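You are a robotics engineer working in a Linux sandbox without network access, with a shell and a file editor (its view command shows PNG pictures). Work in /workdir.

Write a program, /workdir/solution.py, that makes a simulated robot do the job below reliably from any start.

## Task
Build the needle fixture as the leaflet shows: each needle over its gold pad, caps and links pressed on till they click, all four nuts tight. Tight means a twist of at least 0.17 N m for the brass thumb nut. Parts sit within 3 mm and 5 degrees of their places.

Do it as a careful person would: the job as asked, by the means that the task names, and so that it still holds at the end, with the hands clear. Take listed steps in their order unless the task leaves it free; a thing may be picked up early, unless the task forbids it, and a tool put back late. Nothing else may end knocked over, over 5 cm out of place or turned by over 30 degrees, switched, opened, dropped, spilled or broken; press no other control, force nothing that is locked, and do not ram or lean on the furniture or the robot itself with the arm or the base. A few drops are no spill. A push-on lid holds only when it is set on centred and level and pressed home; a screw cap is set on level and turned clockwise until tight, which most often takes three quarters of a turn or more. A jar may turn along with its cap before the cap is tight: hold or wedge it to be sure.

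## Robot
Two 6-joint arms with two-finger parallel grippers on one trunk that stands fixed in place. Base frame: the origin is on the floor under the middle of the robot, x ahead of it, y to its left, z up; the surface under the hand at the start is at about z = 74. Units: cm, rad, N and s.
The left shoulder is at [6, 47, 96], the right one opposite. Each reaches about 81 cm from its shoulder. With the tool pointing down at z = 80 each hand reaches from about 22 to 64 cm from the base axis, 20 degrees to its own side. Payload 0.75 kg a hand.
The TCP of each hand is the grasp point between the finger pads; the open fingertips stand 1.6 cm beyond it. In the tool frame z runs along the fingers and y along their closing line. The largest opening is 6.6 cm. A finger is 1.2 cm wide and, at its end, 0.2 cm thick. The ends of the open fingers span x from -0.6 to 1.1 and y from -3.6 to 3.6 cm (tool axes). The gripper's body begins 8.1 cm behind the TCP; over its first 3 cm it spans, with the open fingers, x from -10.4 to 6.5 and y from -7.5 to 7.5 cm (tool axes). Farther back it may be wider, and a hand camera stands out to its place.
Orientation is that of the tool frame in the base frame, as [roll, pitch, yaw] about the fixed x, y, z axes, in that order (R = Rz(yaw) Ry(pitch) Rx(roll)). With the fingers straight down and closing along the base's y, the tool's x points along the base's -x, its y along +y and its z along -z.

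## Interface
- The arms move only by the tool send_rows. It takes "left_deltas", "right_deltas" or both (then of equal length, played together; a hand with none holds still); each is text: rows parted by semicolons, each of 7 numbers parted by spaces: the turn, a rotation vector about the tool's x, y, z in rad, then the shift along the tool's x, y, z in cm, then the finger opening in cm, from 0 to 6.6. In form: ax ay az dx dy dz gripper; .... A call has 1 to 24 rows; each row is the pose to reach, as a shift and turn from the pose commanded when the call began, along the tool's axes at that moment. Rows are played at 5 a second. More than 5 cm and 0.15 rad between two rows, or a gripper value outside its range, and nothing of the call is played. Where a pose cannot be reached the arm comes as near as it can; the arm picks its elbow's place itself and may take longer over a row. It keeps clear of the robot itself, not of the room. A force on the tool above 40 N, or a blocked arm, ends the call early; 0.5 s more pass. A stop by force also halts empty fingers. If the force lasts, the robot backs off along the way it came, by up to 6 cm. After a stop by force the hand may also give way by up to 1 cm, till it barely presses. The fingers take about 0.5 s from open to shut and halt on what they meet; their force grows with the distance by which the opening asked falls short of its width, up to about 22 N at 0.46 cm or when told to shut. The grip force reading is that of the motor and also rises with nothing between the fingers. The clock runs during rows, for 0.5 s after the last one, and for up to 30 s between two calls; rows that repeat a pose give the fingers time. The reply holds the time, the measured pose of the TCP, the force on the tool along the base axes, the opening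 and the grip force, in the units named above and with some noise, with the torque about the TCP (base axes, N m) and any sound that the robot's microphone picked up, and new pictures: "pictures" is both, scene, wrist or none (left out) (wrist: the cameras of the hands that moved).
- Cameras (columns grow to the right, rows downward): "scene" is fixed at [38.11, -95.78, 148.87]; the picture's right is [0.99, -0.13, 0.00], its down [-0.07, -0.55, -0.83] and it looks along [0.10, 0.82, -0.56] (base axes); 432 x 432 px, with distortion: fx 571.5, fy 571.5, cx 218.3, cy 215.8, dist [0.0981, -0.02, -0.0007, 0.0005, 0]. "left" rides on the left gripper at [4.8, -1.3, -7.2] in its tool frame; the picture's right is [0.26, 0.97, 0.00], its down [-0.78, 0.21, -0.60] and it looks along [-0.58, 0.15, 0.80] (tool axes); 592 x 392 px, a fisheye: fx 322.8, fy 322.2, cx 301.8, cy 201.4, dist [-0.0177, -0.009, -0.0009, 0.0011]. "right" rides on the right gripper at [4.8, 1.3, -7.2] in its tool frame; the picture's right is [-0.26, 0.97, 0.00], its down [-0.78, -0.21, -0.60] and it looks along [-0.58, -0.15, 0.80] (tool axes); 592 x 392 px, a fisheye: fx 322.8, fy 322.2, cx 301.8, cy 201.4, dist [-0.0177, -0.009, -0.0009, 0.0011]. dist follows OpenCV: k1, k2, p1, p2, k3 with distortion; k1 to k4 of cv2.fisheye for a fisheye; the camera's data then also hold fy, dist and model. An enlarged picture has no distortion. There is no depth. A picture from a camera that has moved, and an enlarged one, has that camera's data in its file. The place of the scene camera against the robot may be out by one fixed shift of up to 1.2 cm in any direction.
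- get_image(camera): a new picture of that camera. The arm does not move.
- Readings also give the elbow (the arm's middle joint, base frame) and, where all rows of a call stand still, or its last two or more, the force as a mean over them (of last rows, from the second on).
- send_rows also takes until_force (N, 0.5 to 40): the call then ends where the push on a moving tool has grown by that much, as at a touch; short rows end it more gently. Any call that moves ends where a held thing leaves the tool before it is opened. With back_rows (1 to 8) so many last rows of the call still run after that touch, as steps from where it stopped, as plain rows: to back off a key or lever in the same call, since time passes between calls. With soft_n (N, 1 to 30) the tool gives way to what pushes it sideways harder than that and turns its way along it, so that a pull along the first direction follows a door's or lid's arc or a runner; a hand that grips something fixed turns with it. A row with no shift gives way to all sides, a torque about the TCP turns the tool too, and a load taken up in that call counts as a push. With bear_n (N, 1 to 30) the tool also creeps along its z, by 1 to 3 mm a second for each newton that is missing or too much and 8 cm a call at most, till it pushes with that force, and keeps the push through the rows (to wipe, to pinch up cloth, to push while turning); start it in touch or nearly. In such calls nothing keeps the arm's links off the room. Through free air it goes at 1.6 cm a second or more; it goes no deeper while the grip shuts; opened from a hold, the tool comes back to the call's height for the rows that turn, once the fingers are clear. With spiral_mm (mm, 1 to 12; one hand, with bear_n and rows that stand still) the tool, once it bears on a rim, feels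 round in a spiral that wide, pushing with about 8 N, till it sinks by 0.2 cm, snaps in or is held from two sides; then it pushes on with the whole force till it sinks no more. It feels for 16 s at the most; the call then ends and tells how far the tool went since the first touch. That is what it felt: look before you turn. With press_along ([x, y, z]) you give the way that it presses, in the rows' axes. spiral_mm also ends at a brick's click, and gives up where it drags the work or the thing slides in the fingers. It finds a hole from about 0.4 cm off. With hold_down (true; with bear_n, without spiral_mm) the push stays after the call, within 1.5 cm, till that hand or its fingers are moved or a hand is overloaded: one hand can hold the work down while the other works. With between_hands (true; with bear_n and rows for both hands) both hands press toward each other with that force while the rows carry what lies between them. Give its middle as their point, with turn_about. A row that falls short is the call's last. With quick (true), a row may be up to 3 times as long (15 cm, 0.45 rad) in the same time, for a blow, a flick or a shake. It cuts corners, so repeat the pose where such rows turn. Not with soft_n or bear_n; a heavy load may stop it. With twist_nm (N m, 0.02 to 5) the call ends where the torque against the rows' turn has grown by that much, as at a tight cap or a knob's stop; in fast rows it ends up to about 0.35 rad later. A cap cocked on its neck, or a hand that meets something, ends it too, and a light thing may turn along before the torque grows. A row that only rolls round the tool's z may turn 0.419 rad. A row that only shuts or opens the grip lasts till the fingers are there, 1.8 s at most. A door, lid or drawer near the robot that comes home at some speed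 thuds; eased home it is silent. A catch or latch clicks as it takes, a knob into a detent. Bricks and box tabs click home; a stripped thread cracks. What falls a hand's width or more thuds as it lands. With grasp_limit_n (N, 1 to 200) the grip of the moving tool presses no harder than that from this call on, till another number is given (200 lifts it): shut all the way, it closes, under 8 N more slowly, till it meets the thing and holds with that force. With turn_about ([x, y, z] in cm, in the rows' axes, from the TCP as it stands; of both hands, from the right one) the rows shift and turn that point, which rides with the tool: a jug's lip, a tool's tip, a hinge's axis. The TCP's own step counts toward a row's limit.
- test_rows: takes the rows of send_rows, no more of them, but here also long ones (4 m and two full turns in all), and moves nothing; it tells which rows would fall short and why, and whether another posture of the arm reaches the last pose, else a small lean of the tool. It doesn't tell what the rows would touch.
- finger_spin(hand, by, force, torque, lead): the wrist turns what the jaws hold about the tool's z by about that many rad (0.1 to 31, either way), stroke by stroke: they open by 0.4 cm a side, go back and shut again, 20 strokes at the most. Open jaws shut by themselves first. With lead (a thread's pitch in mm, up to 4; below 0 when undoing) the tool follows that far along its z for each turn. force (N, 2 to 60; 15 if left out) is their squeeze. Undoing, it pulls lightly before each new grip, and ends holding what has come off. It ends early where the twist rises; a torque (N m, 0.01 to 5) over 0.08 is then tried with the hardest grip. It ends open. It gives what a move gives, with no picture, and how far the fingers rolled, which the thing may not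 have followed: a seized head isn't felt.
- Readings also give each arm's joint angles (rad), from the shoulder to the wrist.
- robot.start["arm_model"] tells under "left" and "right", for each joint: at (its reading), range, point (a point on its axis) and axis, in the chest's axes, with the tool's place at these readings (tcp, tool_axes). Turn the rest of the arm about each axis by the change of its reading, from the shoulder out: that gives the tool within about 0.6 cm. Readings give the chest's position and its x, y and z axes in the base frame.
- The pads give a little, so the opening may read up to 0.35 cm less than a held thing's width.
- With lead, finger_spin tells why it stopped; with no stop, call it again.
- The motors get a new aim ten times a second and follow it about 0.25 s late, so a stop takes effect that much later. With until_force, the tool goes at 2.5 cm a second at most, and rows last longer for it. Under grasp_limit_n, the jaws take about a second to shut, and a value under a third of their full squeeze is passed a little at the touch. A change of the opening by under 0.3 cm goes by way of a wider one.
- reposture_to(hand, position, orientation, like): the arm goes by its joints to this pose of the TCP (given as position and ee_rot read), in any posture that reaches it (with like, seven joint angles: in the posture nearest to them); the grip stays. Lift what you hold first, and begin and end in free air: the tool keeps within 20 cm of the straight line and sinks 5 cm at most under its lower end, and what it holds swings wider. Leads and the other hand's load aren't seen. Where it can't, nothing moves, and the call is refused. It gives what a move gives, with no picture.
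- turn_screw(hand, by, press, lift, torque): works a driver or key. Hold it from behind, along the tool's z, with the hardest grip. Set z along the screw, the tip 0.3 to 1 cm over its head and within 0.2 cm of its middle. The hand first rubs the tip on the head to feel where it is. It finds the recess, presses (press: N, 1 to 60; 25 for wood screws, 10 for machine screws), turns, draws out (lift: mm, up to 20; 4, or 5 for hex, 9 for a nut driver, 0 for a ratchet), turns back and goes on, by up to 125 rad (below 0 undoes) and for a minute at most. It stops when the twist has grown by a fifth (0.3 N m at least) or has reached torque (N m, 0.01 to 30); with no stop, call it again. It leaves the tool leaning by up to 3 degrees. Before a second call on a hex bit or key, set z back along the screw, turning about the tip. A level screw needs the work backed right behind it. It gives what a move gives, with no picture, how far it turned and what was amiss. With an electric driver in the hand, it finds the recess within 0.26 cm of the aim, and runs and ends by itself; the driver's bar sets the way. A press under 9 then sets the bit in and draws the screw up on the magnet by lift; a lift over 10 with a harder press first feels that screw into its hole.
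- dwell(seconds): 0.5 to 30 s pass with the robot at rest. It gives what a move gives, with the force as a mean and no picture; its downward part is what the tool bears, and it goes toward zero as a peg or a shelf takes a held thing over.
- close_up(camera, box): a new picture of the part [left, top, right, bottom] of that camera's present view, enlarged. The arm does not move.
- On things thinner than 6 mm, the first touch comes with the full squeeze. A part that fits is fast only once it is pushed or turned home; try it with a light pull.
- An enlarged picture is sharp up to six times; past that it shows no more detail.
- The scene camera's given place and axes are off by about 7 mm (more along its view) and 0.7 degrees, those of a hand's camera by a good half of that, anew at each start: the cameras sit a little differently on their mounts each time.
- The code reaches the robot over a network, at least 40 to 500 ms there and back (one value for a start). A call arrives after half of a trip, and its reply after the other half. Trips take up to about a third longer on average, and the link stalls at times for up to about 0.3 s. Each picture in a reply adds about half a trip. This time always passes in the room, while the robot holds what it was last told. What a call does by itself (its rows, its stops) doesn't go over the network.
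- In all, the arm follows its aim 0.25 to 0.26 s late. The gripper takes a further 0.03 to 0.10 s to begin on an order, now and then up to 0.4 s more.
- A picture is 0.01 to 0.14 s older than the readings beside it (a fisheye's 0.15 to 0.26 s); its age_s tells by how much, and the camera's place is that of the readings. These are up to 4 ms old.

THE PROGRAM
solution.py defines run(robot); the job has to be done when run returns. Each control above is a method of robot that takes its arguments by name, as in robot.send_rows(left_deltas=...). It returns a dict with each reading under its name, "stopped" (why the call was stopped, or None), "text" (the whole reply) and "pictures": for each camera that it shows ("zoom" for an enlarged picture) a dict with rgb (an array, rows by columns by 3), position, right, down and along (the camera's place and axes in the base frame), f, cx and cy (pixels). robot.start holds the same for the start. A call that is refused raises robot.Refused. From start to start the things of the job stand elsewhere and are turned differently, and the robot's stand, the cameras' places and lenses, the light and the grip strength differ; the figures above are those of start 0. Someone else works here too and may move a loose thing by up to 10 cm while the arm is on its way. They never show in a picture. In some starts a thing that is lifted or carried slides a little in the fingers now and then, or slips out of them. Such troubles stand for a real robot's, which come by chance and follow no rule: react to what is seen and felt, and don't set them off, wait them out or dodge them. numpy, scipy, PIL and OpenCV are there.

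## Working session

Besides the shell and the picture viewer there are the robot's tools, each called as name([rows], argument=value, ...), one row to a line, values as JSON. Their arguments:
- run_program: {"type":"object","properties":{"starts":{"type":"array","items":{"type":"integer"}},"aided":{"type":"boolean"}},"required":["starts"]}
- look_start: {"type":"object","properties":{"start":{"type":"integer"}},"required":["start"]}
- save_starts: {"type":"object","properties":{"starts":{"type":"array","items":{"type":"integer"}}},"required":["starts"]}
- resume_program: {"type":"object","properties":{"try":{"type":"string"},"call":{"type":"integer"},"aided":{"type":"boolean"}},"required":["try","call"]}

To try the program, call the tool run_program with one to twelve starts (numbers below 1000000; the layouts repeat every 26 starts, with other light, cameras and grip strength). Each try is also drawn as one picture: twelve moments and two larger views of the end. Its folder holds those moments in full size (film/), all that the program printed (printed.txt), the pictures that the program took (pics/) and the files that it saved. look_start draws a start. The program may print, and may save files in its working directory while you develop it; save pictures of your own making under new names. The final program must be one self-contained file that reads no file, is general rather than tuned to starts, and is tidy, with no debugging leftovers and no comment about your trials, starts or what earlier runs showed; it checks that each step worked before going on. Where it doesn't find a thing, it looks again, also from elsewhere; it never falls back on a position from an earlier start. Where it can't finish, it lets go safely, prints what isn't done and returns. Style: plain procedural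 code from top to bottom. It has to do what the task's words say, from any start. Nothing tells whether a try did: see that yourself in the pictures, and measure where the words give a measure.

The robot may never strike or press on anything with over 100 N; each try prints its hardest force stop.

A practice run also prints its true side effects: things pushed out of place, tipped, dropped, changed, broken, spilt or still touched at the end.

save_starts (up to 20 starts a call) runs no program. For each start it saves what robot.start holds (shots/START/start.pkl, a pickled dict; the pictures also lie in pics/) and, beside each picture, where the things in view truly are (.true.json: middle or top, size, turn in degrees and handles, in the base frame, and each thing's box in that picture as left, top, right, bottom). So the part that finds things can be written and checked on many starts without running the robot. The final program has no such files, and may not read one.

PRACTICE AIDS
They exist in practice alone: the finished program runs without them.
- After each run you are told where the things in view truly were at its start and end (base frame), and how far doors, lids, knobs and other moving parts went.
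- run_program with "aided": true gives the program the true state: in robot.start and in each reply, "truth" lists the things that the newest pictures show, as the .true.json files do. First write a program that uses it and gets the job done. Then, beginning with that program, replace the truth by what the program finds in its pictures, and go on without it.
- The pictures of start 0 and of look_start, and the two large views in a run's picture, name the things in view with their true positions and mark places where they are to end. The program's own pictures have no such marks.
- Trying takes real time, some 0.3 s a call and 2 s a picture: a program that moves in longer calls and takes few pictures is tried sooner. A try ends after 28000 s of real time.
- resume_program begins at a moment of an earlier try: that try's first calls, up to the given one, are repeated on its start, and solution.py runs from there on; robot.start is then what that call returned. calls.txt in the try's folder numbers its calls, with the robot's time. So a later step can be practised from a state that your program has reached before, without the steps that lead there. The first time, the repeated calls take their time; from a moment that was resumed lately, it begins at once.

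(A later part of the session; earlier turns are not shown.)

```bash
cd /workdir; cat src/50_shapes.py src/55_map.py
```

```text
# ---------------------------------------------------------------- shapes

def circle(x, y, z, radius):
    angle = np.linspace(0, 2 * np.pi, int(np.clip(radius * 40, 4, 48)), endpoint=False)
    return np.c_[x + radius * np.cos(angle), y + radius * np.sin(angle), z + 0 * angle,
                 -np.sin(angle), np.cos(angle), 0 * angle]


def rectangle(x, y, z, half_x, half_y):
    corners = [(x + i * half_x, y + j * half_y, z) for i, j in ((1, 1), (-1, 1), (-1, -1), (1, -1), (1, 1))]
    return np.concatenate([line(a, b, 0.25, 0.1) for a, b in zip(corners, corners[1:])])


@cache
def outline(mark):
    return circle(*mark) if len(mark) == 4 else rectangle(*mark)


def solid_edges(solid, eye):
    x, y, bottom, top, *size = solid
    if len(size) == 1:
        toward = np.arctan2(eye[1] - y, eye[0] - x)
        spread = np.arccos(min(1.0, size[0] / (np.hypot(eye[0] - x, eye[1] - y) + 1e-9)))
        posts = [(x + size[0] * np.cos(a), y + size[0] * np.sin(a)) for a in (toward + spread, toward - spread)]
    else:
        posts = [(x + i * size[0], y + j * size[1]) for i in (-1, 1) for j in (-1, 1)]
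    side_on = np.hypot(eye[0] - x, eye[1] - y) / np.linalg.norm(eye - [x, y, top])
    edges = [line((*post, bottom), (*post, top), 0.15 / side_on, 0.1) for post in posts if (top - bottom) * side_on > 0.3]
    return np.concatenate(edges + [outline((x, y, z, *size)) for z in (top, bottom)])


def hidden(points, eye, solids, grow=-0.02):
    """Which points lie behind or in one of the solids, seen from eye."""
    way = eye - points
    way[np.abs(way) < 1e-9] = 1e-9
    out = np.zeros(len(points), bool)
    for x, y, bottom, top, *size in solids:
        at = points - [x, y, (bottom + top) / 2]
        half = np.array([size[0], size[-1], (top - bottom) / 2]) + grow
        ends = np.array([(-half - at) / way, (half - at) / way])
        enter, leave = ends.min(axis=0).max(axis=1), ends.max(axis=0).min(axis=1)
        if len(size) == 1:
            a, b = (way[:, :2] ** 2).sum(axis=1), (way[:, :2] * at[:, :2]).sum(axis=1)
            root = np.sqrt(np.maximum(b * b - a * ((at[:, :2] ** 2).sum(axis=1) - half[0] ** 2), 0))
            enter, leave = np.maximum(enter, (-b - root) / a), np.minimum(leave, (-b + root) / a)
        out |= np.maximum(enter, 0) < leave
    return out


def edges_from(shape, pose, eye):
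    """Points with directions on those edges of a shape at pose that can be seen from eye."""
    eye = apply(inv(pose), eye)
    edges = np.concatenate([solid_edges(solid, eye) for solid in shape["solids"]]
                           + [outline(mark) for mark in shape["marks"]])
    edges = edges[~hidden(edges[:, :3], eye, shape["solids"])]
    return np.c_[apply(pose, edges[:, :3]), edges[:, 3:] @ pose[:3, :3].T]


@cache
def filling(solid, share, spacing):
    """Points that fill the inner share of a solid."""
    x, y, bottom, top, *size = solid
    half = np.array([size[0], size[-1], (top - bottom) / 2]) * share
    points = np.stack(np.meshgrid(*[np.linspace(-h, h, int(2 * h / spacing) + 2) for h in half]), axis=3).reshape(-1, 3)
    if len(size) == 1:
        points[:, :2] *= np.minimum(1, half[0] / (np.linalg.norm(points[:, :2], axis=1, keepdims=True) + 1e-9))
    return points + [x, y, (bottom + top) / 2]


def body_of(shape, spacing=0.4):
    return np.concatenate([filling(solid, 1.0, spacing) for solid in shape["solids"]])


def core_of(shape):
    """Points that show in the shape's own colour from any side."""
    bulky = [solid for solid in shape["solids"] if solid[-1] > 0.25]
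    return np.concatenate([filling(solid, 0.7, 1.0) for solid in bulky])


def middle_of(shape):
    body = body_of(shape, 20.0)
    return (body.min(axis=0) + body.max(axis=0)) / 2


def radius_of(shape):
    return np.linalg.norm(body_of(shape) - middle_of(shape), axis=1).max()


def run_on(shape, pose, edges):
    """The shape's lengthwise edges drawn on past its ends, where none should show."""
    axis, ends = pose[:3, 0], body_of(shape)[:, 0]
    long = edges[np.abs(edges[:, 3:] @ axis) > 0.999]
    moved = np.concatenate([long + np.r_[way * 0.4 * np.ptp(ends) * axis, 0, 0, 0] for way in (-1, 1)])
    along = (moved[:, :3] - pose[:3, 3]) @ axis
    return moved[((along < ends.min() - 0.3) | (along > ends.max() + 0.3)) & (shape["period"] > 0)]


def resting(shape, rest):
    """The shape's pose as it lies on or over the table, its middle over the origin."""
    T = frame(R=rot([0, rest[1], 0]) @ rot([rest[0], 0, 0]))
    middle = apply(T, middle_of(shape))
    return shifted(T, [-middle[0], -middle[1], TABLE + rest[2] - apply(T, body_of(shape))[:, 2].min()])


# ---------------------------------------------------------------- a shape's place in pictures

def likeness(image, colour):
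    """From 1 where the picture has that colour to 0 where it clearly has not."""
    red, green, blue = np.log(image.astype(np.float32) + 10).transpose(2, 0, 1)
    values = (red - green, blue - green, np.maximum(np.maximum(red, green), blue))
    off = sum(np.abs(np.clip(value, low, high) - value) for value, (low, high) in zip(values, COLOURS[colour]))
    return np.clip(1 - off / 0.12, 0, 1)


def edge_field(image):
    """Each pixel's edge as a vector at twice its angle, of a length that saturates at 1."""
    level = np.sqrt(cv2.GaussianBlur(image.astype(np.float32), (0, 0), 0.6) + 20)
    du, dv = cv2.Sobel(level, -1, 1, 0), cv2.Sobel(level, -1, 0, 1)
    field = np.dstack([(du * du - dv * dv).sum(axis=2), 2 * (du * dv).sum(axis=2)])
    strength = np.linalg.norm(field, axis=2, keepdims=True)
    return field / (strength + (1.0 + 2.0 * np.sqrt(np.percentile(strength, 30))) ** 2)


def doubled(directions):
    """What edge_field shows along lines that run in these directions."""
    angle = 2 * np.arctan2(directions[:, 1], directions[:, 0])
    return -np.c_[np.cos(angle), np.sin(angle)]


def balanced(expected):
    """Weights that add up to 1 and keep edges of one direction from outvoting the rest."""
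    weights = np.exp(6 * (expected @ expected.T - 1)).sum(axis=1) ** -0.7
    return weights / weights.sum()


def evidence(view, colour):
    """Edges and colour in one picture, blank where fingers are."""
    layers = np.dstack([edge_field(view["rgb"]), likeness(view["rgb"], colour) - 0.5])
    return (layers * (view["clear"] > 0.008)[..., None]).astype(np.float32)


def spot(view, shape, rest, centre, radius):
    """Likely poses of a shape that rests so, within radius of centre, each with a score."""
    pose = resting(shape, rest)
    edges = edges_from(shape, pose, np.array([0.01, 0.01, 1000.0]))
    blanks = run_on(shape, pose, edges)
    scale = np.clip(32 / radius_of(shape), 5, 8)
    half = int(radius_of(shape) * scale) + 2
    low = np.asarray(centre)[:2] - radius - half / scale
    _, pixels = from_above(view, low, low + 2 * (radius + half / scale), np.median(edges[:, 2]), scale)
    shrink = np.median(np.linalg.norm(np.diff(pixels[::8], axis=1), axis=2))
    flat = {"rgb": sample(softened(view, 0.4 * shrink), pixels), "clear": sample(view["clear"], pixels)}
    layers = cv2.GaussianBlur(evidence(flat, shape["colour"]), (0, 0), 0.7)
    rows, columns = np.nonzero(layers[half:-half, half:-half, 2] > 0.2)
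    if len(rows) < 12:
        return []
    first = np.maximum([rows.min() - half, columns.min() - half], 0)
    layers = layers[first[0]:rows.max() + 3 * half, first[1]:columns.max() + 3 * half]
    size = [fft.next_fast_len(n, real=True) for n in layers.shape[:2]]
    spectrum = fft.rfft2(layers.transpose(2, 0, 1), size)
    period = shape["period"] if rest[0] % np.pi == 0 and rest[1] % np.pi == 0 else 2 * np.pi
    score = np.zeros(np.subtract(layers.shape[:2], 2 * half), np.float32)
    turn = score.copy()
    core, weights = apply(pose, core_of(shape)), balanced(doubled(edges[:, 3:]))
    for yaw in np.linspace(0, period, int(period * radius_of(shape) * scale / 2.2) + 1, endpoint=False):
        R, kernel = rot_z(yaw), np.zeros((2 * half + 1, 2 * half + 1, 3), np.float32)
        expected = np.c_[doubled((edges[:, 3:] @ R.T)[:, 1::-1]), np.zeros(len(edges))]
        for points, values in ((edges[:, :3], expected * weights[:, None]), (core, np.array([0, 0, 0.3 / len(core)]))):
            i, j = half - np.round((points @ R.T)[:, :2] * scale).astype(int).T
            np.add.at(kernel, (i, j), values)
        match = fft.irfft2((spectrum * fft.rfft2(kernel.transpose(2, 0, 1), size)).sum(axis=0), size)
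        match = match[2 * half:len(layers), 2 * half:layers.shape[1]]
        turn[match > score] = yaw
        score = np.maximum(score, match)
    found = []
    for i, j in np.argwhere((score == cv2.dilate(score, np.ones((7, 7)))) & (score > 0.38)):
        R = rot_z(turn[i, j])
        spots = ((blanks[:, :3] @ R.T)[:, :2] * scale + [i + half, j + half])[:, ::-1]
        found.append((score[i, j] - running_on(layers, spots, (blanks[:, 3:] @ R.T)[:, 1::-1]),
                      flat_frame(*(low + (first + [i, j] + half) / scale), 0, turn[i, j]) @ pose))
    return found


def running_on(layers, pixels, directions):
    """The penalty for edges that show along these blank lines."""
    if not len(pixels):
        return 0.0
    return 0.5 * max(0.0, (sample(layers, pixels[None])[0, :, :2] * doubled(directions)).sum(axis=1).mean())


def pixel_motion(view, points, centre):
    """Pixels of points, and how they move with a shift and a turn about centre."""
    pixels = project(view, points)
    by_shift = np.stack([project(view, points + 1e-3 * e) - pixels for e in np.eye(3)], axis=2) / 1e-3
    return pixels, np.concatenate([by_shift, np.cross((points - centre)[:, None], by_shift)], axis=2)


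def nudged(pose, centre, step):
    R = rot(step[3:])
    return frame(centre + R @ (pose[:3, 3] - centre) + step[:3], R @ pose[:3, :3])


def agreement(cut, layers, shape, pose, steps):
    """How well edges and colour agree with the shape at each of some steps away from pose."""
    centre = apply(pose, middle_of(shape))
    edges = edges_from(shape, pose, cut["frame"][:3, 3])
    pixels, motion = pixel_motion(cut, np.r_[edges[:, :3], apply(pose, core_of(shape))], centre)
    count = len(edges)
    expected = doubled((motion[:count, :, :3] @ edges[:, 3:, None])[..., 0])
    seen = sample(layers, pixels + (steps @ motion.reshape(-1, 6).T).reshape(len(steps), -1, 2))
    clear = shown(cut, pixels, 0.008)
    weights = balanced(expected)
    return ((seen[:, :count, :2] * expected).sum(axis=2) @ weights / max(clear[:count] @ weights, cut.get("least", 0.8)),
            seen[:, count:, 2].sum(axis=1) / max(clear[count:].sum(), 0.4 * (len(pixels) - count)) + 0.5)


def hunt(cuts, shape, pose, spread, blurs=(3.0, 3.0, 2.0, 1.2, 1.2, 0.6), count=250):
    """A random search that closes in on the pose that agrees best; spread may be a matrix."""
    root = np.diag(spread) if np.ndim(spread) == 1 else spread
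    for blur in blurs:
        steps = RANDOM.normal(size=(count, len(root))) @ root
        steps[0] = 0
        score = 0
        for cut in cuts:
            if blur not in cut:
                cut[blur] = cv2.GaussianBlur(cut["layers"], (0, 0), blur)
            edges, colour = agreement(cut, cut[blur], shape, pose, steps)
            score = score + edges + 0.25 * colour
        best = steps[np.argsort(-score)[:count // 14]]
        step = best[:count // 40].mean(axis=0)
        pose = nudged(pose, apply(pose, middle_of(shape)), step)
        root = np.linalg.qr(np.r_[(best - step) / np.sqrt(len(best)), 0.3 * root], mode="r")
    return pose


def fit(cuts, shape, pose, prior, spread, reaches=(5, 3, 2, 2)):
    """Lays the shape's edges on those of the pictures, within spread of the pose prior."""
    middle = middle_of(shape)
    for reach in reaches:
        centre = apply(pose, middle)
        off = np.r_[centre - apply(prior, middle), rot_vector(pose[:3, :3] @ prior[:3, :3].T)]
        rows, gaps = [], []
        for cut in cuts:
            edges = edges_from(shape, pose, cut["frame"][:3, 3])
            found_at, across, found = find_edges(cut, edges, reach)
            pixels, motion = pixel_motion(cut, edges[:, :3], centre)
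            found &= shown(cut, pixels, 0.008)
            rows.append((across[:, None] @ motion)[found, 0])
            gaps.append(((found_at - pixels) * across).sum(axis=1)[found])
        rows, gaps, step = np.concatenate(rows), np.concatenate(gaps), np.zeros(6)
        for _ in range(4):
            weight = 0.5 / np.sqrt(1 + ((gaps - rows @ step) / (reach / 4)) ** 2)
            step = np.linalg.lstsq(np.r_[rows * weight[:, None], np.diag(1 / spread)],
                                   np.r_[gaps * weight, -off / spread], rcond=None)[0]
        pose = nudged(pose, centre, step)
    return pose


def cuts_around(views, shape, pose, extra, scale):
    cuts = [cut_out(view, apply(pose, middle_of(shape)), radius_of(shape) + extra, scale) for view in views]
    return [dict(cut, layers=evidence(cut, shape["colour"])) for cut in cuts]


def rate(cuts, shape, pose):
    """The share of the shape's edges, and of its colour, that the pictures show."""
    return np.mean([agreement(cut, cut["layers"], shape, pose, np.zeros((1, 6))) for cut in cuts], axis=0)[:, 0]


def merit_of(views, kind, pose):
    """How sure it is that a part lies at pose: its edges and colour show, end where it ends, and it is borne."""
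    shape = SHAPES[kind]
    cuts = cuts_around(views, shape, pose, 0.8 * radius_of(shape), np.clip(100 / radius_of(shape), 18, 30))
    shares = np.array([rate([cut], shape, pose) for cut in cuts])
    merit = shares[:, 0].mean() - 0.8 * max(0.0, 0.5 - shares[:, 1].max())
    for cut in cuts:
        blanks = run_on(shape, pose, edges_from(shape, pose, cut["frame"][:3, 3]))
        pixels = project(cut, blanks[:, :3])
        merit -= running_on(cut["layers"], pixels, project(cut, blanks[:, :3] + 0.01 * blanks[:, 3:]) - pixels) / len(cuts)
    lowest = apply(pose, body_of(shape))[:, 2].min() - TABLE
    steep = abs(pose[2, 0]) - 0.72 if "arm" in kind else 0.0
    return merit - 0.2 * max(0.0, -0.5 - lowest, lowest - 5.5, 5 * steep)


def rolled(pose, angle):
    """A needle arm's pose turned about its bar."""
    return pose @ frame((0, 0, 0.44), rot([angle, 0, 0])) @ frame((0, 0, -0.44))


def best_of(cuts, shape, poses):
    return max(poses, key=lambda pose: rate(cuts, shape, pose) @ [1, 0.3])


def make_out(views, kind, guesses, slack, depth=0.05, tilt=0.004):
    """The pose of a part that agrees best with the views, from some guesses."""
    shape = SHAPES[kind]
    scale = np.clip(75 / radius_of(shape), 14, 28)
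    cuts = cuts_around(views, shape, guesses[0], 2.5 * slack + depth + 1.0, scale)
    turn = 0.08 if shape["period"] or lean_of(guesses[0]) > 0.3 else 1e-3
    rough = best_of(cuts, shape, [hunt(cuts, shape, guess, np.array([slack, slack, depth, tilt, tilt, turn])) for guess in guesses])
    cuts = cuts_around(views, shape, rough, 0.4, 1.6 * scale)
    return fit(cuts, shape, rough, rough, np.array([3, 3, 0.05 + depth, tilt, tilt, 3 * turn]))


def make_out_arm(views, kind, guess, rolls):
    """The same for a needle arm, which may lie at any height and slant and on any side."""
    shape = SHAPES[kind]
    middle = apply(guess, middle_of(shape))
    back = (views[0]["frame"][:3, 3] - middle) / (views[0]["frame"][2, 3] - middle[2])
    cuts = cuts_around(views, shape, guess, 3.0, 11)
    search = np.r_[np.diag([0.3, 0.3, 0.1, 0.2, 0.2, 0.08]), [np.r_[0.5 * back, 0, 0, 0]]]
    flipped = nudged(guess, middle, np.array([0, 0, 0, 0, 0, np.pi]))
    starts = [shifted(pose, height * back) for pose in (guess, flipped) for height in (0.0, 1.0)]
    rough = best_of(cuts, shape, [hunt(cuts, shape, start, search) for start in starts])
    cuts = cuts_around(views, shape, rough, 1.6, 22)
    poses = []
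    for angle in np.linspace(0, 2 * np.pi, rolls, endpoint=False):
        search = np.r_[np.diag([0.12, 0.12, 0.12, 0.03, 0.03, 0.02]), [np.r_[0, 0, 0, 0.25 * rough[:3, 0]]]]
        pose = hunt(cuts, shape, rolled(rough, angle), search, (3.0, 2.0, 1.2, 0.6))
        poses.append(fit(cuts, shape, pose, pose, np.array([1, 1, 1, 0.3, 0.3, 0.3])))
    return best_of(cuts, shape, poses)


# ---------------------------------------------------------------- a map of the table

def map_points(z, step=1):
    x, y = np.mgrid[0:MAP_SIZE[0]:step, 0:MAP_SIZE[1]:step] * CELL + MAP_LOW[:, None, None]
    return np.dstack([x, y, np.full(x.shape, z)])


def cells_of(points):
    cells = np.clip(np.round((points[..., :2] - MAP_LOW) / CELL).astype(int), 0, np.subtract(MAP_SIZE, 1))
    return cells[..., 0], cells[..., 1]


def widened(layer, distance):
    size = 2 * int(round(distance / CELL)) + 1
    return cv2.dilate(layer.astype(np.float32), cv2.getStructuringElement(cv2.MORPH_ELLIPSE, (size, size)))


def table_colour(views, plate):
    """The table's colour for one camera, taken from round the base."""
    corners = plate_corners(plate, 3.0, TABLE - PLATE_TOP)
    ring = np.concatenate([line(a, b, 0.5)[:, :3] for a, b in zip(corners, np.roll(corners, 1, axis=0))])
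    colours = []
    for view in views:
        pixels = project(view, ring)
        colours.append(sample(view["rgb"], pixels[None])[0][shown(view, pixels)])
    colours = np.log(np.concatenate(colours) + 10.0)
    grey = np.ptp(colours, axis=1) < 0.2
    colours = colours[grey] if grey.sum() > 20 else colours
    return np.median(colours[colours[:, 1] >= np.percentile(colours[:, 1], 40)], axis=0)


def bare_table(view, colour):
    """The pixels that show the table: wide, smooth stretches of its colour."""
    level = np.log(softened(view, 0.7 + view["f"] / 900) + 10) - colour
    slope = np.hypot(cv2.Sobel(level, -1, 1, 0), cv2.Sobel(level, -1, 0, 1)).max(axis=2) / 8 * view["f"] / 34
    bare = (np.ptp(level, axis=2) < 0.1) & (np.abs(level[..., 1] + 0.05) < 0.42) & (slope < 0.35) & (view["clear"] > 0.015)
    _, labels, stats, _ = cv2.connectedComponentsWithStats(bare.astype(np.uint8), connectivity=4)
    return (bare & (stats[labels, cv2.CC_STAT_AREA] > (0.2 * view["f"]) ** 2)).astype(np.uint8)


def note_table(bench, view, colour):
    """Strikes from the map whatever the view looks through on its way to the bare table."""
    bare = bare_table(view, colour)
    points = map_points(TABLE)
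    bench["free"] |= sample(bare, project(view, points.reshape(-1, 3)).reshape(MAP_SIZE + (2,))) > 0
    for level, z in zip(bench["solid"], LEVELS):
        points = map_points(TABLE + z, 2)[level]
        if len(points):
            pixels = np.clip(project(view, points), 0, np.subtract(bare.shape[::-1], 1)).astype(int)
            level[level] = bare[pixels[:, 1], pixels[:, 0]] == 0
```

```bash
cd /workdir; cat src/57_stock.py src/60_hand.py; cat dev/hook.py dev/common.py dev/x1.py dev/off.py
```

```text
# ---------------------------------------------------------------- the loose parts

def place_of(part):
    return apply(part["pose"], middle_of(SHAPES[part["kind"]]))


def box_round(centre, radius):
    return np.asarray(centre) + radius * np.r_[np.eye(3), -np.eye(3)]


def over_plate(plate, points, extra=0.0):
    return (np.abs(apply(inv(plate), points)[..., :2]) < PLATE_HALF + extra).all(axis=-1)


def views_of(views, centre, radius, most=2):
    """The views that show the most of a ball, the nearest to straight above it first."""
    def fault(view):
        way = view["frame"][:3, 3] - centre
        return 3 * (1 - shown(view, project(view, box_round(centre, radius))).mean()) - way[2] / np.linalg.norm(way)
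    return [view for view in sorted(views, key=fault)[:most] if fault(view) < 0.2]


def hemmed_in(bench, kind, pose):
    """The doubt about a part with no bare table round it; only the needle arms have a rack to lie on."""
    if "arm" in kind:
        return 0.0
    around = circle(0, 0, 0, radius_of(SHAPES[kind]) + 1.0)[:, :3] + apply(pose, middle_of(SHAPES[kind]))
    return 0.6 * max(0.0, 0.45 - (bench["free"][cells_of(around)] | over_plate(bench["plate"], around)).mean())


def examine(bench, views, view, kind, guess):
    """Fits a part near guess to this view and to one more, and notes it if it looks right."""
    shape = SHAPES[kind]
    centre = apply(guess, middle_of(shape))
    chosen = [view] + views_of([other for other in views if other is not view], centre, 0.8 * radius_of(shape), 1)
    if "arm" in kind:
        pose = make_out_arm(chosen, kind, guess, 1 if lean_of(guess) < 1 else 2)
        merit = merit_of(chosen, kind, pose)
    else:
        depth = 0.8 if over_plate(bench["plate"], centre) else 0.05
        poses = [make_out([one], kind, [guess], 0.25, depth) for one in chosen]
        merits = [merit_of([one], kind, pose) for one, pose in zip(chosen, poses)]
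        pose, merit = poses[np.argmax(merits)], 0.7 * max(merits) + 0.3 * min(merits)
    merit -= hemmed_in(bench, kind, pose)
    if merit > 0.45:
        bench["finds"].append({"kind": kind, "pose": pose, "merit": merit - 0.08 * (len(chosen) == 1)})


def take_stock(bench, views, kinds, on_base=False):
    """Adds what the views show of these kinds to the bench's finds, trying the likeliest rest first."""
    for kind in kinds:
        shape = SHAPES[kind]
        for rest in shape["rests"]:
            if count_of(kind, loose_parts(bench) + bench["fitted"], SURE) >= shape["count"]:
                break
            tried = [place_of(find) for find in bench["finds"] if find["kind"] == kind and find["merit"] > SURE]
            found = [(score - hemmed_in(bench, kind, pose), pose, view) for view in views
                     for score, pose in spot(view, shape, rest, view["target"], 11)]
            for score, pose, view in sorted(found, key=lambda item: -item[0]):
                centre = apply(pose, middle_of(shape))
                fresh = all(np.linalg.norm((centre - other)[:2]) > 0.3 * radius_of(shape) + 0.7 for other in tried)
                if score > 0.4 and fresh and len(tried) < shape["count"] + 4 and (
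                        on_base or not over_plate(bench["plate"], centre, -1.0)):
                    tried.append(centre)
                    examine(bench, views, view, kind, pose)


def count_of(kind, parts, least=0.0):
    return sum(part["kind"] == kind and part["merit"] > least for part in parts)


def loose_parts(bench):
    """The finds that are believed: the best ones, no two in one place, and no more of a kind than are left."""
    parts = []
    for find in sorted(bench["finds"], key=lambda item: -item["merit"]):
        shape = SHAPES[find["kind"]]
        core = apply(find["pose"], core_of(shape))
        others = parts + bench["fitted"]
        if count_of(find["kind"], others) < shape["count"] and not any(covered(core, part) > 0.4 for part in others):
            parts.append(find)
    return parts


def covered(points, part):
    """The share of the points that lie in a part, or nearly."""
    return (cKDTree(apply(part["pose"], body_of(SHAPES[part["kind"]]))).query(points)[0] < 0.4).mean()


# ---------------------------------------------------------------- fine moves

def straight_path(arm, tip):
    """Joint angles along the straight line from where the fingertips are to the frame tip."""
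    start, q, path = true_tip(arm), arm["q"], []
    step = frame_step(inv(start) @ tip)
    count = int(max(np.linalg.norm(step[:3]) / 2.5, np.linalg.norm(step[3:]) / 0.2)) + 1
    for t in np.linspace(0, 1, count + 1)[1:]:
        q = joints_for(arm, blend(start, tip, t), q)
        if margin_of(arm, q) < -0.2:
            break
        path.append(q)
    return path or [arm["q"]]


def glide(robot, arm, tip, stride=2.0, grip=None):
    return follow(robot, arm, straight_path(arm, tip), stride, grip)


def settle(robot, arm, tip, tolerance, tries=4):
    """Brings the fingertips to tip from above, again and again the same way, till the joints' lag is trimmed out."""
    q = joints_for(arm, tip, arm["q"])
    back = joints_for(arm, raised(tip, 0.8), q) + np.array([0.007, 0, 0, 0.012, 0, 0.015])
    for _ in range(tries):
        commands = commands_along(arm, [arm["q"], back], 2.0)
        commands += commands[-1:] + commands_along(arm, [back, q], 0.35)
        play(robot, arm, commands + commands[-1:] * 2)
        miss = np.linalg.norm((true_tip(arm) - tip)[:2, 3])
        print("    settle", (true_tip(arm) - tip)[:3, 3], (arm["q"] - q) * 1000)
        if miss < tolerance:
            break
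        arm["trim"] = np.clip(arm["trim"] + 0.3 * (q - arm["q"]), -0.015, 0.015)
    return miss


def set_grip(robot, arm, opening):
    """Opens or shuts the fingers gently, with the arm at rest."""
    here = read_joints(arm, arm["aim"], arm["q"])
    count = int(abs(opening - arm["width"]) / 0.5) + 1
    return play(robot, arm, [here] * count, np.linspace(arm["width"], opening, count + 1)[1:].clip(0, OPEN))


import pickle, time
np.set_printoptions(precision=3, suppress=True, linewidth=160)
LOG = []
TAG = [""]
TIMES = {}
class Spy:
    def __init__(self, robot):
        self._r = robot; self.start = robot.start; self.Refused = robot.Refused; self.last = None; self.calls = 0
    def __getattr__(self, name):
        f = getattr(self._r, name)
        def g(**k):
            t = time.time(); c = (self.last or self.start).get("clock", 0); r = f(**k); self.last = r; self.calls += 1
            e = TIMES.setdefault(name, [0, 0.0, 0.0]); e[0] += 1; e[1] += time.time() - t; e[2] += r.get("clock", c) - c
            return r
        return g
_look = look
def look(robot, arm, *a, **k):
    view = _look(robot, arm, *a, **k)
    rec = {x: y for x, y in view.items() if x not in ("smooth", "rgb", "clear")}
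    rec.update(jpg=cv2.imencode(".jpg", view["rgb"][:, :, ::-1], [cv2.IMWRITE_JPEG_QUALITY, 93])[1], side=arm["side"], tag=TAG[0], n=len(LOG))
    if isinstance(robot, Spy):
        rec.update(truth=robot.last.get("truth"), call=robot.calls)
    view["n"] = len(LOG)
    LOG.append(rec)
    return view
def dump(**k):
    print({n: np.round(e).tolist() for n, e in TIMES.items()}, "cpu", round(time.process_time()))
    pickle.dump(dict(views=LOG, **k), open("log.pkl", "wb"))
def bare(arm):
    return {k: v for k, v in arm.items() if k != "reply"}

NAME={'board nest':'nest','red test board':'board','steel pillar':'pillar','white retaining cap':'cap','brass thumb nut':'nut'}
def kind_of(n): return NAME.get(n,n.replace('needle ','').replace('supply ',''))
def run(robot):
    robot = Spy(robot)
    cv2.setNumThreads(1)
    arms = {s: new_arm(robot, s) for s in ("left", "right")}
    bench = {}
    try:
        body(robot, arms, bench)
    finally:
        dump(arms={s: bare(a) for s, a in arms.items()}, bench=bench, truth=robot.start.get("truth"))

def startup(robot, arms, bench):
    views = []
    for arm in arms.values():
        take_reply(arm, robot.start)
        measure_fingers(arm, start_view(robot, arm))
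        views.append(start_view(robot, arm))
    plate = find_plate(views)
    for arm in arms.values():
        take_command(robot, arm, home_joints(arm))
    R = arms["right"]
    TAG[0] = "base"
    locate_base(robot, bench, R, plate[:3, 3])
    calibrate(robot, bench, R, True)
    b = [t for t in robot.start["truth"] if t["name"] == "fixture base"][0]
    bench["G"] = bench["plate"] @ inv(flat_frame(b["centre"][0], b["centre"][1], 75.1, np.radians(b["yaw"] + 90)))

def true_parts(robot, bench, R):
    th = {}
    for t in robot.start["truth"]:
        th[(t["name"], tuple(t["centre"]))] = t
    out = []
    for t in th.values():
        k = kind_of(t["name"])
        if k in SHAPES:
            c = apply(bench["G"], t["centre"])
            out.append({"kind": k, "pose": flat_frame(c[0], c[1], 0, np.radians(t["yaw"])) @ resting(SHAPES[k], SHAPES[k]["rests"][0]), "t": t})
    return sorted(out, key=lambda p: reach_to(R, p["pose"][:3, 3]))

def ball(c, r):
    return np.asarray(c) + r * np.r_[np.eye(3), -np.eye(3)]
def st(arm):
    r = arm["reply"]; s = arm["side"]
    return "tip %s w %.2f ff %.1f F %s M %s %s | %s" % (true_tip(arm)[:3, 3], arm["width"], r[s + "_finger_force"], np.array(r[s + "_contact_force"]), np.array(r[s + "_moment"]), r["stopped"], extra(r))
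def extra(r):
    return " / ".join(l for l in r["text"].split("\n") if not l.startswith(("left_", "right_", "chest", "clock", "right joints", "left joints")))[:300]

GRIP = {"nest": (0, 0, 0.25, 5.66), "board": (0, -0.9, 0.6, 1.47), "cap": (0, 0, 0.7, 1.57), "pillar": (0, 0, 1.1, 1.58), "nut": (0, 0, 0.25, 2.38)}
def xpick(robot, R, bench, part):
    k = part["kind"]; shape = SHAPES[k]; TAG[0] = "pick " + k
    opening = min(OPEN, GRIP[k][3] + 1.6)
    def tip_of(pose):
        p = apply(pose, GRIP[k][:3]); h = heading_to(R, p)
        if shape["period"]:
            h = h + (yaw_of(pose) - h + np.pi / 2) % np.pi - np.pi / 2
        return hand_frame(p, h) @ frame((0.33 if k == "nut" else 0, 0, 0))
    c = apply(part["pose"], middle_of(shape))
    glide(robot, R, raised(true_tip(R), max(0, 86 - true_tip(R)[2, 3])))
    travel(robot, R, joints_for(R, raised(tip_of(part["pose"]), 10)))
    set_grip(robot, R, OPEN)
    glide(robot, R, raised(tip_of(part["pose"]), 5 if radius_of(shape) < 3 else 8))
    v = look(robot, R, ball(c, radius_of(shape) + 1.5))
    guesses = [T for s, T in spot(v, shape, shape["rests"][0], c, 2)] or [part["pose"]]
    pose, sc = make_out([v], k, guesses[:2], 0.2)
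    print(k, "seen", sc, apply(pose, middle_of(shape)) - c)
    tip = tip_of(pose)
    glide(robot, R, raised(tip, 1.5), grip=opening)
    glide(robot, R, tip, 0.5)
    print("  at grip", (true_tip(R) - tip)[:3, 3], st(R))
    set_grip(robot, R, GRIP[k][3] - 0.6)
    set_grip(robot, R, 0)
    print("  shut", st(R))
    held = inv(true_tip(R)) @ pose
    glide(robot, R, raised(tip, 9))
    print("  up", st(R))
    return in_hand(robot, R, k, held)

def in_hand(robot, R, k, held, v=None):
    shape = SHAPES[k]
    pose = true_tip(R) @ held
    if v is None:
        v = look(robot, R, ball(apply(pose, middle_of(shape)), radius_of(shape) + 0.5))
    pose = v["frame"] @ R["tip"] @ held
    cuts = cuts_around([v], shape, pose, 0.8, np.clip(110 / radius_of(shape), 20, 45))
    p1 = hunt(cuts, shape, pose, np.array([0.12, 0.12, 0.03, 0.02, 0.02, 0.03 if shape["period"] else 1e-3]))
    p2 = fit(cuts, shape, p1, pose, np.array([0.3, 0.3, 0.1, 0.03, 0.03, 0.1 if shape["period"] else 1e-3]))
    new = inv(v["frame"] @ R["tip"]) @ p2
    LOG[v["n"]]["fit"] = (k, p2)
    print("  in hand", rate(cuts, shape, p2), "moved", new[:3, 3] - held[:3, 3], np.degrees(rot_vector(new[:3, :3] @ held[:3, :3].T)))
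    return new

def xplace(robot, R, bench, k, held, goal, entry, press=False, depth=None):
    """goal in plate frame; entry: height of the part's origin over goal at first touch"""
    TAG[0] = "place " + k
    shape = SHAPES[k]
    def tip_at(h, turn):
        return bench["plate"] @ raised(goal, h) @ frame(R=rot_z(turn)) @ inv(held)
    turns = np.arange(0, 2 * np.pi - 1e-3, shape["period"] or 0.1)
    hd = heading_to(R, apply(bench["plate"], goal[:3, 3]))
    turn = min(turns, key=lambda t: abs(wrap(yaw_of(tip_at(0, t)) + np.pi - hd)))
    travel(robot, R, joints_for(R, tip_at(entry + 5, turn)))
    glide(robot, R, tip_at(entry + 0.5, turn))
    for i in range(2):
        v = look(robot, R, ball(apply(true_tip(R) @ held, middle_of(shape)), max(4.5, radius_of(shape) + 1)))
        s = sight_plate(v, bench["plate"])
        if s is not None:
            seen = v["frame"] @ inv(s["frame"])
            g = apply(seen, goal[:3, 3]) - apply(bench["plate"], goal[:3, 3])
            print("  dots", s["count"], "goal off", g, np.degrees(rot_vector(seen[:3, :3] @ bench["plate"][:3, :3].T)))
        else:
            print("  no dots"); seen = bench["plate"]
        held = in_hand(robot, R, k, held, v)
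        tip = seen @ raised(goal, entry + 0.3) @ frame(R=rot_z(turn)) @ inv(held)
        print("  off", (inv(seen) @ true_tip(R) @ held)[:3, 3] - goal[:3, 3])
        if i == 0:
            settle(robot, R, tip, 0.07, 3)
    depth = entry if depth is None else depth
    q0 = R["q"]
    path = straight_path(R, raised(tip, -0.3 - depth))
    cmds = commands_along(R, [q0] + path, 0.25)
    for i in range(0, len(cmds), 3):
        play(robot, R, cmds[i:i + 3])
        print("   down", (inv(seen) @ true_tip(R) @ held)[:3, 3] - goal[:3, 3], st(R))
    look(robot, R, ball(apply(true_tip(R) @ held, middle_of(shape)), max(3, radius_of(shape) + 1)))
    if press:
        for d in (0.4, 0.8, 1.2, 1.6, 2.2, 2.8):
            play(robot, R, [lead(R, joints_for(R, raised(tip, -0.3 - depth - d), R["q"]), 0)] * 2)
            print("   press", d, (inv(seen) @ true_tip(R) @ held)[:3, 3] - goal[:3, 3], st(R))
            if "click" in R["reply"]["text"]:
                break
        glide(robot, R, true_tip(R))
    if k == "nut":
        print("  held", held[:3,3])
        xspin(robot, R, bench, apply(seen, goal[:3, 3]))
        set_grip(robot, R, 4.0)
        glide(robot, R, raised(true_tip(R), 4), 1.0)
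    else:
        set_grip(robot, R, min(OPEN, GRIP[k][3] + 1.0))
        glide(robot, R, raised(tip, 4), 1.0)
    v = look(robot, R, ball(apply(seen, goal[:3, 3]), max(4, radius_of(shape) + 1)))
    R["trim"] = np.zeros(6)
    for t in robot.last.get("truth") or []:
        c = apply(inv(bench["plate"]) @ bench["G"], t["centre"])
        if abs(c[0]) < 9 and abs(c[1]) < 11 and (kind_of(t["name"]) == k or "base" in t["name"]):
            print("  truth", t["name"], c, t["size"], t["yaw"], t["tilt"], t["foot_top_z"])

import sys, pickle, time, glob, json
sys.path.insert(0,'/workdir/dev')
import os
os.environ["OPENBLAS_NUM_THREADS"]="1"
from sol import *
cv2.setNumThreads(1)
from vis import show, plot, scatter
np.set_printoptions(precision=3, suppress=True, linewidth=170)
def load(run):
    d=pickle.load(open(glob.glob('/workdir/runs/%s*/log.pkl'%run)[0] if not run.endswith('.pkl') and not glob.glob('/workdir/runs/%s/log.pkl'%run) else '/workdir/runs/%s/log.pkl'%run,'rb'))
    for v in d['views']:
        v['rgb']=cv2.imdecode(v['jpg'],1)[:,:,::-1].copy()
        v['clear']=clear_of_fingers(v)
        if run.startswith('013'): v['frame']=raised(v['frame'],0.1)
    return d
def sm(v):
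    if 'smooth' not in v: v['smooth']=cv2.GaussianBlur(v['rgb'].astype(np.float32),(0,0),0.8)
    return v
def dots_on(v,P,col=(255,0,255),im=None,r=1):
    im=v['rgb'].copy() if im is None else im
    for u in project(v,np.asarray(P)[:,:3]):
        if abs(u).max()<5000: cv2.circle(im,(int(u[0]*16),int(u[1]*16)),int(r*16),col,-1,cv2.LINE_AA,4)
    return im
def label(im,t):
    im=im.copy(); cv2.putText(im,str(t),(3,14),0,0.5,(0,0,0),3); cv2.putText(im,str(t),(3,14),0,0.5,(255,255,0),1); return im
```

```bash
cd /workdir; cat dev/e13.py dev/e14.py dev/t8.py dev/t4.py dev/lay.py dev/s1.py; ls shots | head -30; ls runs/014_start2 runs/014_start2/pics | head -50
```

```text
def roll(robot, R, by, step, grip, **options):
    n = int(np.ceil(abs(by) / step))
    rows = ["0 0 %.3f 0 0 0 %.2f" % (by * (i + 1) / n, grip) for i in range(n)]
    q5 = R["q"][5]
    r = robot.send_rows(right_deltas=";".join(rows + rows[-1:]), pictures="none", **options)
    take_reply(R, r); R["grip"] = grip
    R["aim"] = R["aim"] @ frame(R=rot_z(round(by, 3)))
    return r
def nut_truth(robot, R, c):
    look(robot, R, ball(c + [0, 0, 2], 3))
    for t in robot.last.get("truth") or []:
        if "nut" in t["name"] and t["centre"][2] > 77: print("      truth", t["centre"], t["yaw"], t["tilt"], t["foot_top_z"])
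def xspin(robot, R, bench, c):
    sign = np.sign(forward(R, R["q"])[1][3:, 5] @ forward(R, R["q"])[0][:3, 2])
    print("  roll sign", sign, "axis in tip", inv(step_frame(R["errors"][6:12]) @ R["mount"] @ R["tip"])[:3, 2:].T)
    z = true_tip(R)[2, 3]
    for i in range(24):
        by = 2.75 - sign * R["q"][5]
        r = roll(robot, R, by, 0.41, 0, twist_nm=0.15)
        print("  stroke %.2f q5 %.2f" % (by, R["q"][5]), r["clock"], st(R))
        if r["stopped"]:
            break
        if i % 3 == 0: nut_truth(robot, R, c)
        set_grip(robot, R, 3.3)
        r = roll(robot, R, -2.75 - sign * R["q"][5], 0.41, 3.3)
        play(robot, R, [read_joints(R, raised(R["aim"], -0.09), R["q"])])
        set_grip(robot, R, 0)
    nut_truth(robot, R, c)
    tool = forward(R, R["q"])[0]
    for i in range(22):
        r = roll(robot, R, 0.06, 0.06, 0)
        print("  slow q5 %.3f" % R["q"][5], st(R))
        if i % 4 == 3: nut_truth(robot, R, c)
    set_grip(robot, R, 4)
    r = robot.send_rows(right_deltas="0 0 0 0 0 -2 4;0 0 0 0 0 -4 4", pictures="none"); take_reply(R, r)
    take_command(robot, R, R["q"])

def xdrag(robot, R, bench, shift):
    TAG[0] = "drag"
    p = apply(bench["plate"], [-6.2, -8.75, 0.3])
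    h = np.radians(-10)
    tip = hand_frame(p, heading_to(R, p) + QUARTER - 0.6)
    tip = hand_frame(p, QUARTER)
    travel(robot, R, joints_for(R, raised(tip, 8)))
    glide(robot, R, raised(tip, 2), grip=2.6)
    glide(robot, R, tip, 0.5)
    set_grip(robot, R, 0)
    print("socket", st(R))
    look(robot, R, ball(p, 5))
    for t in np.linspace(0, 1, 7)[1:]:
        goal = shifted(tip, t * np.array(shift))
        play(robot, R, commands_along(R, [read_joints(R, R["aim"], R["q"]), joints_for(R, goal, R["q"])], 0.5))
        print("  drag", (true_tip(R) - goal)[:3, 3], st(R))
    look(robot, R, ball(true_tip(R)[:3, 3], 5))
    glide(robot, R, true_tip(R))
    print("  eased", st(R))
    set_grip(robot, R, 2.6)
    moved = true_tip(R)[:3, 3] - p
    glide(robot, R, raised(true_tip(R), 8))
    old = bench["plate"]
    guess = shifted(old, moved * [1, 1, 0])
    view_from(robot, R, guess[:3, 3], 30, 0.5)
    v = look(robot, R, plate_corners(guess))
    s = sight_plate(v, guess, rough=True)
    seen = v["frame"] @ inv(s["frame"])
    bench["plate"] = flat_frame(seen[0, 3], seen[1, 3], PLATE_TOP, yaw_of(seen))
    print("plate moved", (bench["plate"] - old)[:3, 3], np.degrees(yaw_of(seen) - yaw_of(old)))

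def body(robot, arms, bench):
    startup(robot, arms, bench)
    R = arms["right"]
    parts = true_parts(robot, bench, R)
    def take(k):
        i = [p["kind"] for p in parts].index(k)
        return xpick(robot, R, bench, parts.pop(i))
    xdrag(robot, R, bench, [-5, -5, 0])
    xplace(robot, R, bench, "pillar", take("pillar"), flat_frame(5.2, -7.2, 0), 4.0)
    xplace(robot, R, bench, "nut", take("nut"), flat_frame(5.2, -7.2, 2.4), 1.6, depth=0.4)
    glide(robot, R, raised(true_tip(R), 5))

def roll(robot, R, by, step, grip, **options):
    n = int(np.ceil(abs(by) / step))
    rows = ["0 0 %.3f 0 0 0 %.2f" % (by * (i + 1) / n, grip) for i in range(n)]
    q5 = R["q"][5]
    r = robot.send_rows(right_deltas=";".join(rows + rows[-1:]), pictures="none", **options)
    take_reply(R, r); R["grip"] = grip
    R["aim"] = R["aim"] @ frame(R=rot_z(round(by, 3)))
    return r
def nut_truth(robot, R, c):
    look(robot, R, ball(c + [0, 0, 2], 3))
    for t in robot.last.get("truth") or []:
        if "nut" in t["name"] and t["centre"][2] > 77: print("      truth", t["centre"], t["yaw"], t["tilt"], t["foot_top_z"])

VAR = [0]
def axis_at(R):
    return true_tip(R) @ frame((-0.35, 0, 0))
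def xspin(robot, R, bench, c):
    print("  axis off", (axis_at(R)[:3, 3] - c))
    if VAR[0] == 0:
      for i in range(12):
        by = 2.75 - R["q"][5]
        r = roll(robot, R, by, 0.41, 0, twist_nm=0.1)
        print("  stroke %.2f q5 %.2f" % (by, R["q"][5]), r["clock"], (axis_at(R)[:3, 3] - c), st(R))
        if r["stopped"]:
            break
        if i % 3 == 0: nut_truth(robot, R, c)
        r = roll(robot, R, 0.001, 0.41, 3.3)
        r = roll(robot, R, -2.75 - R["q"][5], 0.41, 3.3)
        play(robot, R, [read_joints(R, raised(R["aim"], -0.04), R["q"])], 0)
      nut_truth(robot, R, c)
      for tq in (0.2, 0.3):
        r = robot.finger_spin(hand="right", by=2.0, force=15, torque=tq, lead=1.0)
        take_reply(R, r); print("  spin", r["clock"], (axis_at(R)[:3, 3] - c), st(R))
        nut_truth(robot, R, c)
    else:
      for k in (dict(lead=1.0), dict(), dict(lead=1.0, force=8)):
        r = robot.finger_spin(hand="right", by=7.0, **k)
        take_reply(R, r); print("  spin", k, r["clock"], (axis_at(R)[:3, 3] - c), st(R))
        nut_truth(robot, R, c)
    VAR[0] += 1
    r = robot.send_rows(right_deltas="0 0 0 0 0 -2 4;0 0 0 0 0 -4 4", pictures="none"); take_reply(R, r); R["grip"] = 4
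    take_command(robot, R, R["q"])

def body(robot, arms, bench):
    startup(robot, arms, bench)
    R = arms["right"]
    parts = true_parts(robot, bench, R)
    def take(k):
        i = [p["kind"] for p in parts].index(k)
        return xpick(robot, R, bench, parts.pop(i))
    xplace(robot, R, bench, "nut", take("nut"), flat_frame(5.2, -7.2, 2.4), 1.6, depth=0.3)
    xplace(robot, R, bench, "nut", take("nut"), flat_frame(5.2, -2.4, 2.4), 1.6, depth=0.3)
    glide(robot, R, raised(true_tip(R), 5))
from t4 import *
from dims import crop
ims=[]
for run in sys.argv[1:]:
    d=load(run); th=truths(d); t0=time.time()
    views=[v for v in d['views'] if 'target' in v]
    b=mapped(d)
    take_stock(b,views,SHAPES); L=loose_parts(b)
    print(run,len(views),'%.0fs'%(time.time()-t0),len(L))
    def dist(f): return min([np.linalg.norm((place_of(f)-p)[:2]) for kk,p in th if kk==f['kind']] or [-1])
    print('   ',' '.join('%s:%.2f%s'%(f['kind'].replace(' ','_'),f['merit'],'' if 0<=dist(f)<0.9 else '[%.1f]'%dist(f)) for f in L))
    rest=[f for f in b['finds'] if not any(f is p for p in L)]
    print('    rest',' '.join('%s:%.2f(%.0f,%.0f)%s'%(f['kind'].replace(' ','_'),f['merit'],*place_of(f)[:2],'T' if 0<=dist(f)<1.5 else '') for f in sorted(rest,key=lambda f:-f['merit'])[:9]))
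    for f in L:
        if not 0<=dist(f)<0.9:
            v=views_of(views,place_of(f),1,1)[0]
            ims.append(label(crop(v,edges_from(SHAPES[f['kind']],f['pose'],v['frame'][:3,3])[:,:3],130),f['kind']))
show(ims,10)
from off import *
NAME={'board nest':'nest','red test board':'board','steel pillar':'pillar','white retaining cap':'cap','brass thumb nut':'nut'}
def kind_of(n): return NAME.get(n,n.replace('needle ','').replace('supply ',''))
def truths(d):
    th={}
    for t in (d['truth'] or [])+[t for v in d['views'] for t in v.get('truth') or []]:
        if t['name']!='fixture base': th[(t['name'],tuple(t['centre']))]=(kind_of(t['name']),apply(d['bench']['G'],t['centre']))
    return list(th.values())

def mapped(d):
    P=d['bench']['plate']
    b=dict(plate=P,finds=[],fitted=[],free=np.zeros(MAP_SIZE,bool),solid=np.ones((len(LEVELS),140,248),bool))
    col={s:table_colour([v for v in d['views'] if v['side']==s and v['tag']=='base'],P) for s in ('left','right')}
    for v in d['views']:
        if 'target' in v: note_table(b,v,col[v['side']])
    return b
import json,glob,sys,numpy as np
def things(n):
    th={}
    for f in glob.glob('/workdir/shots/%d/pics/*.true.json'%n)+glob.glob('/workdir/shots/%d/*.true.json'%n):
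        j=json.load(open(f))
        for t in (j if isinstance(j,list) else j.get('things',j)):
            th[(t['name'],tuple(t['centre']))]=t
    return list(th.values())
if __name__=='__main__':
    for n in range(20):
        th=things(n); b=[t for t in th if t['name']=='fixture base'][0]
        r=lambda t:np.hypot(t['centre'][0]-6,t['centre'][1]+47)
        print(n,b['centre'][:2],len(th),'right-reachable:',' '.join(t['name'].split()[-1][:4] for t in th if r(t)<56))
from off import *
d=load(sys.argv[1]); ims=[]
sel=sys.argv[2] if len(sys.argv)>2 else ''
for v in d['views']:
    if v['tag']!='base' and sel in v['tag']:
        im=v['rgb']
        if 'fit' in v:
            k,T=v['fit']; im=dots_on(v,edges_from(SHAPES[k],T,v['frame'][:3,3]),r=1.2)
        ims.append(label(cv2.resize(im,(260,260),interpolation=cv2.INTER_AREA),'%d %s'%(v['n'],v['tag'])))
show(ims,6)
0
1
10
11
12
13
14
15
16
17
18
19
2
3
4
5
6
7
8
9
runs/014_start2:
calls.txt
film
film.png
log.pkl
pics
printed.txt
solution.py

runs/014_start2/pics:
000_left.json
000_left.png
000_right.json
000_right.png
000_scene.json
000_scene.png
005_right.json
005_right.png
007_zoom.json
007_zoom.png
009_zoom.json
009_zoom.png
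012_zoom.json
012_zoom.png
014_zoom.json
014_zoom.png
017_zoom.json
017_zoom.png
020_zoom.json
020_zoom.png
022_zoom.json
022_zoom.png
025_zoom.json
025_zoom.png
027_zoom.json
027_zoom.png
028_right.json
028_right.png
031_zoom.json
031_zoom.png
032_right.json
032_right.png
034_zoom.json
034_zoom.png
035_right.json
035_right.png
038_zoom.json
038_zoom.png
039_right.json
039_right.png
```

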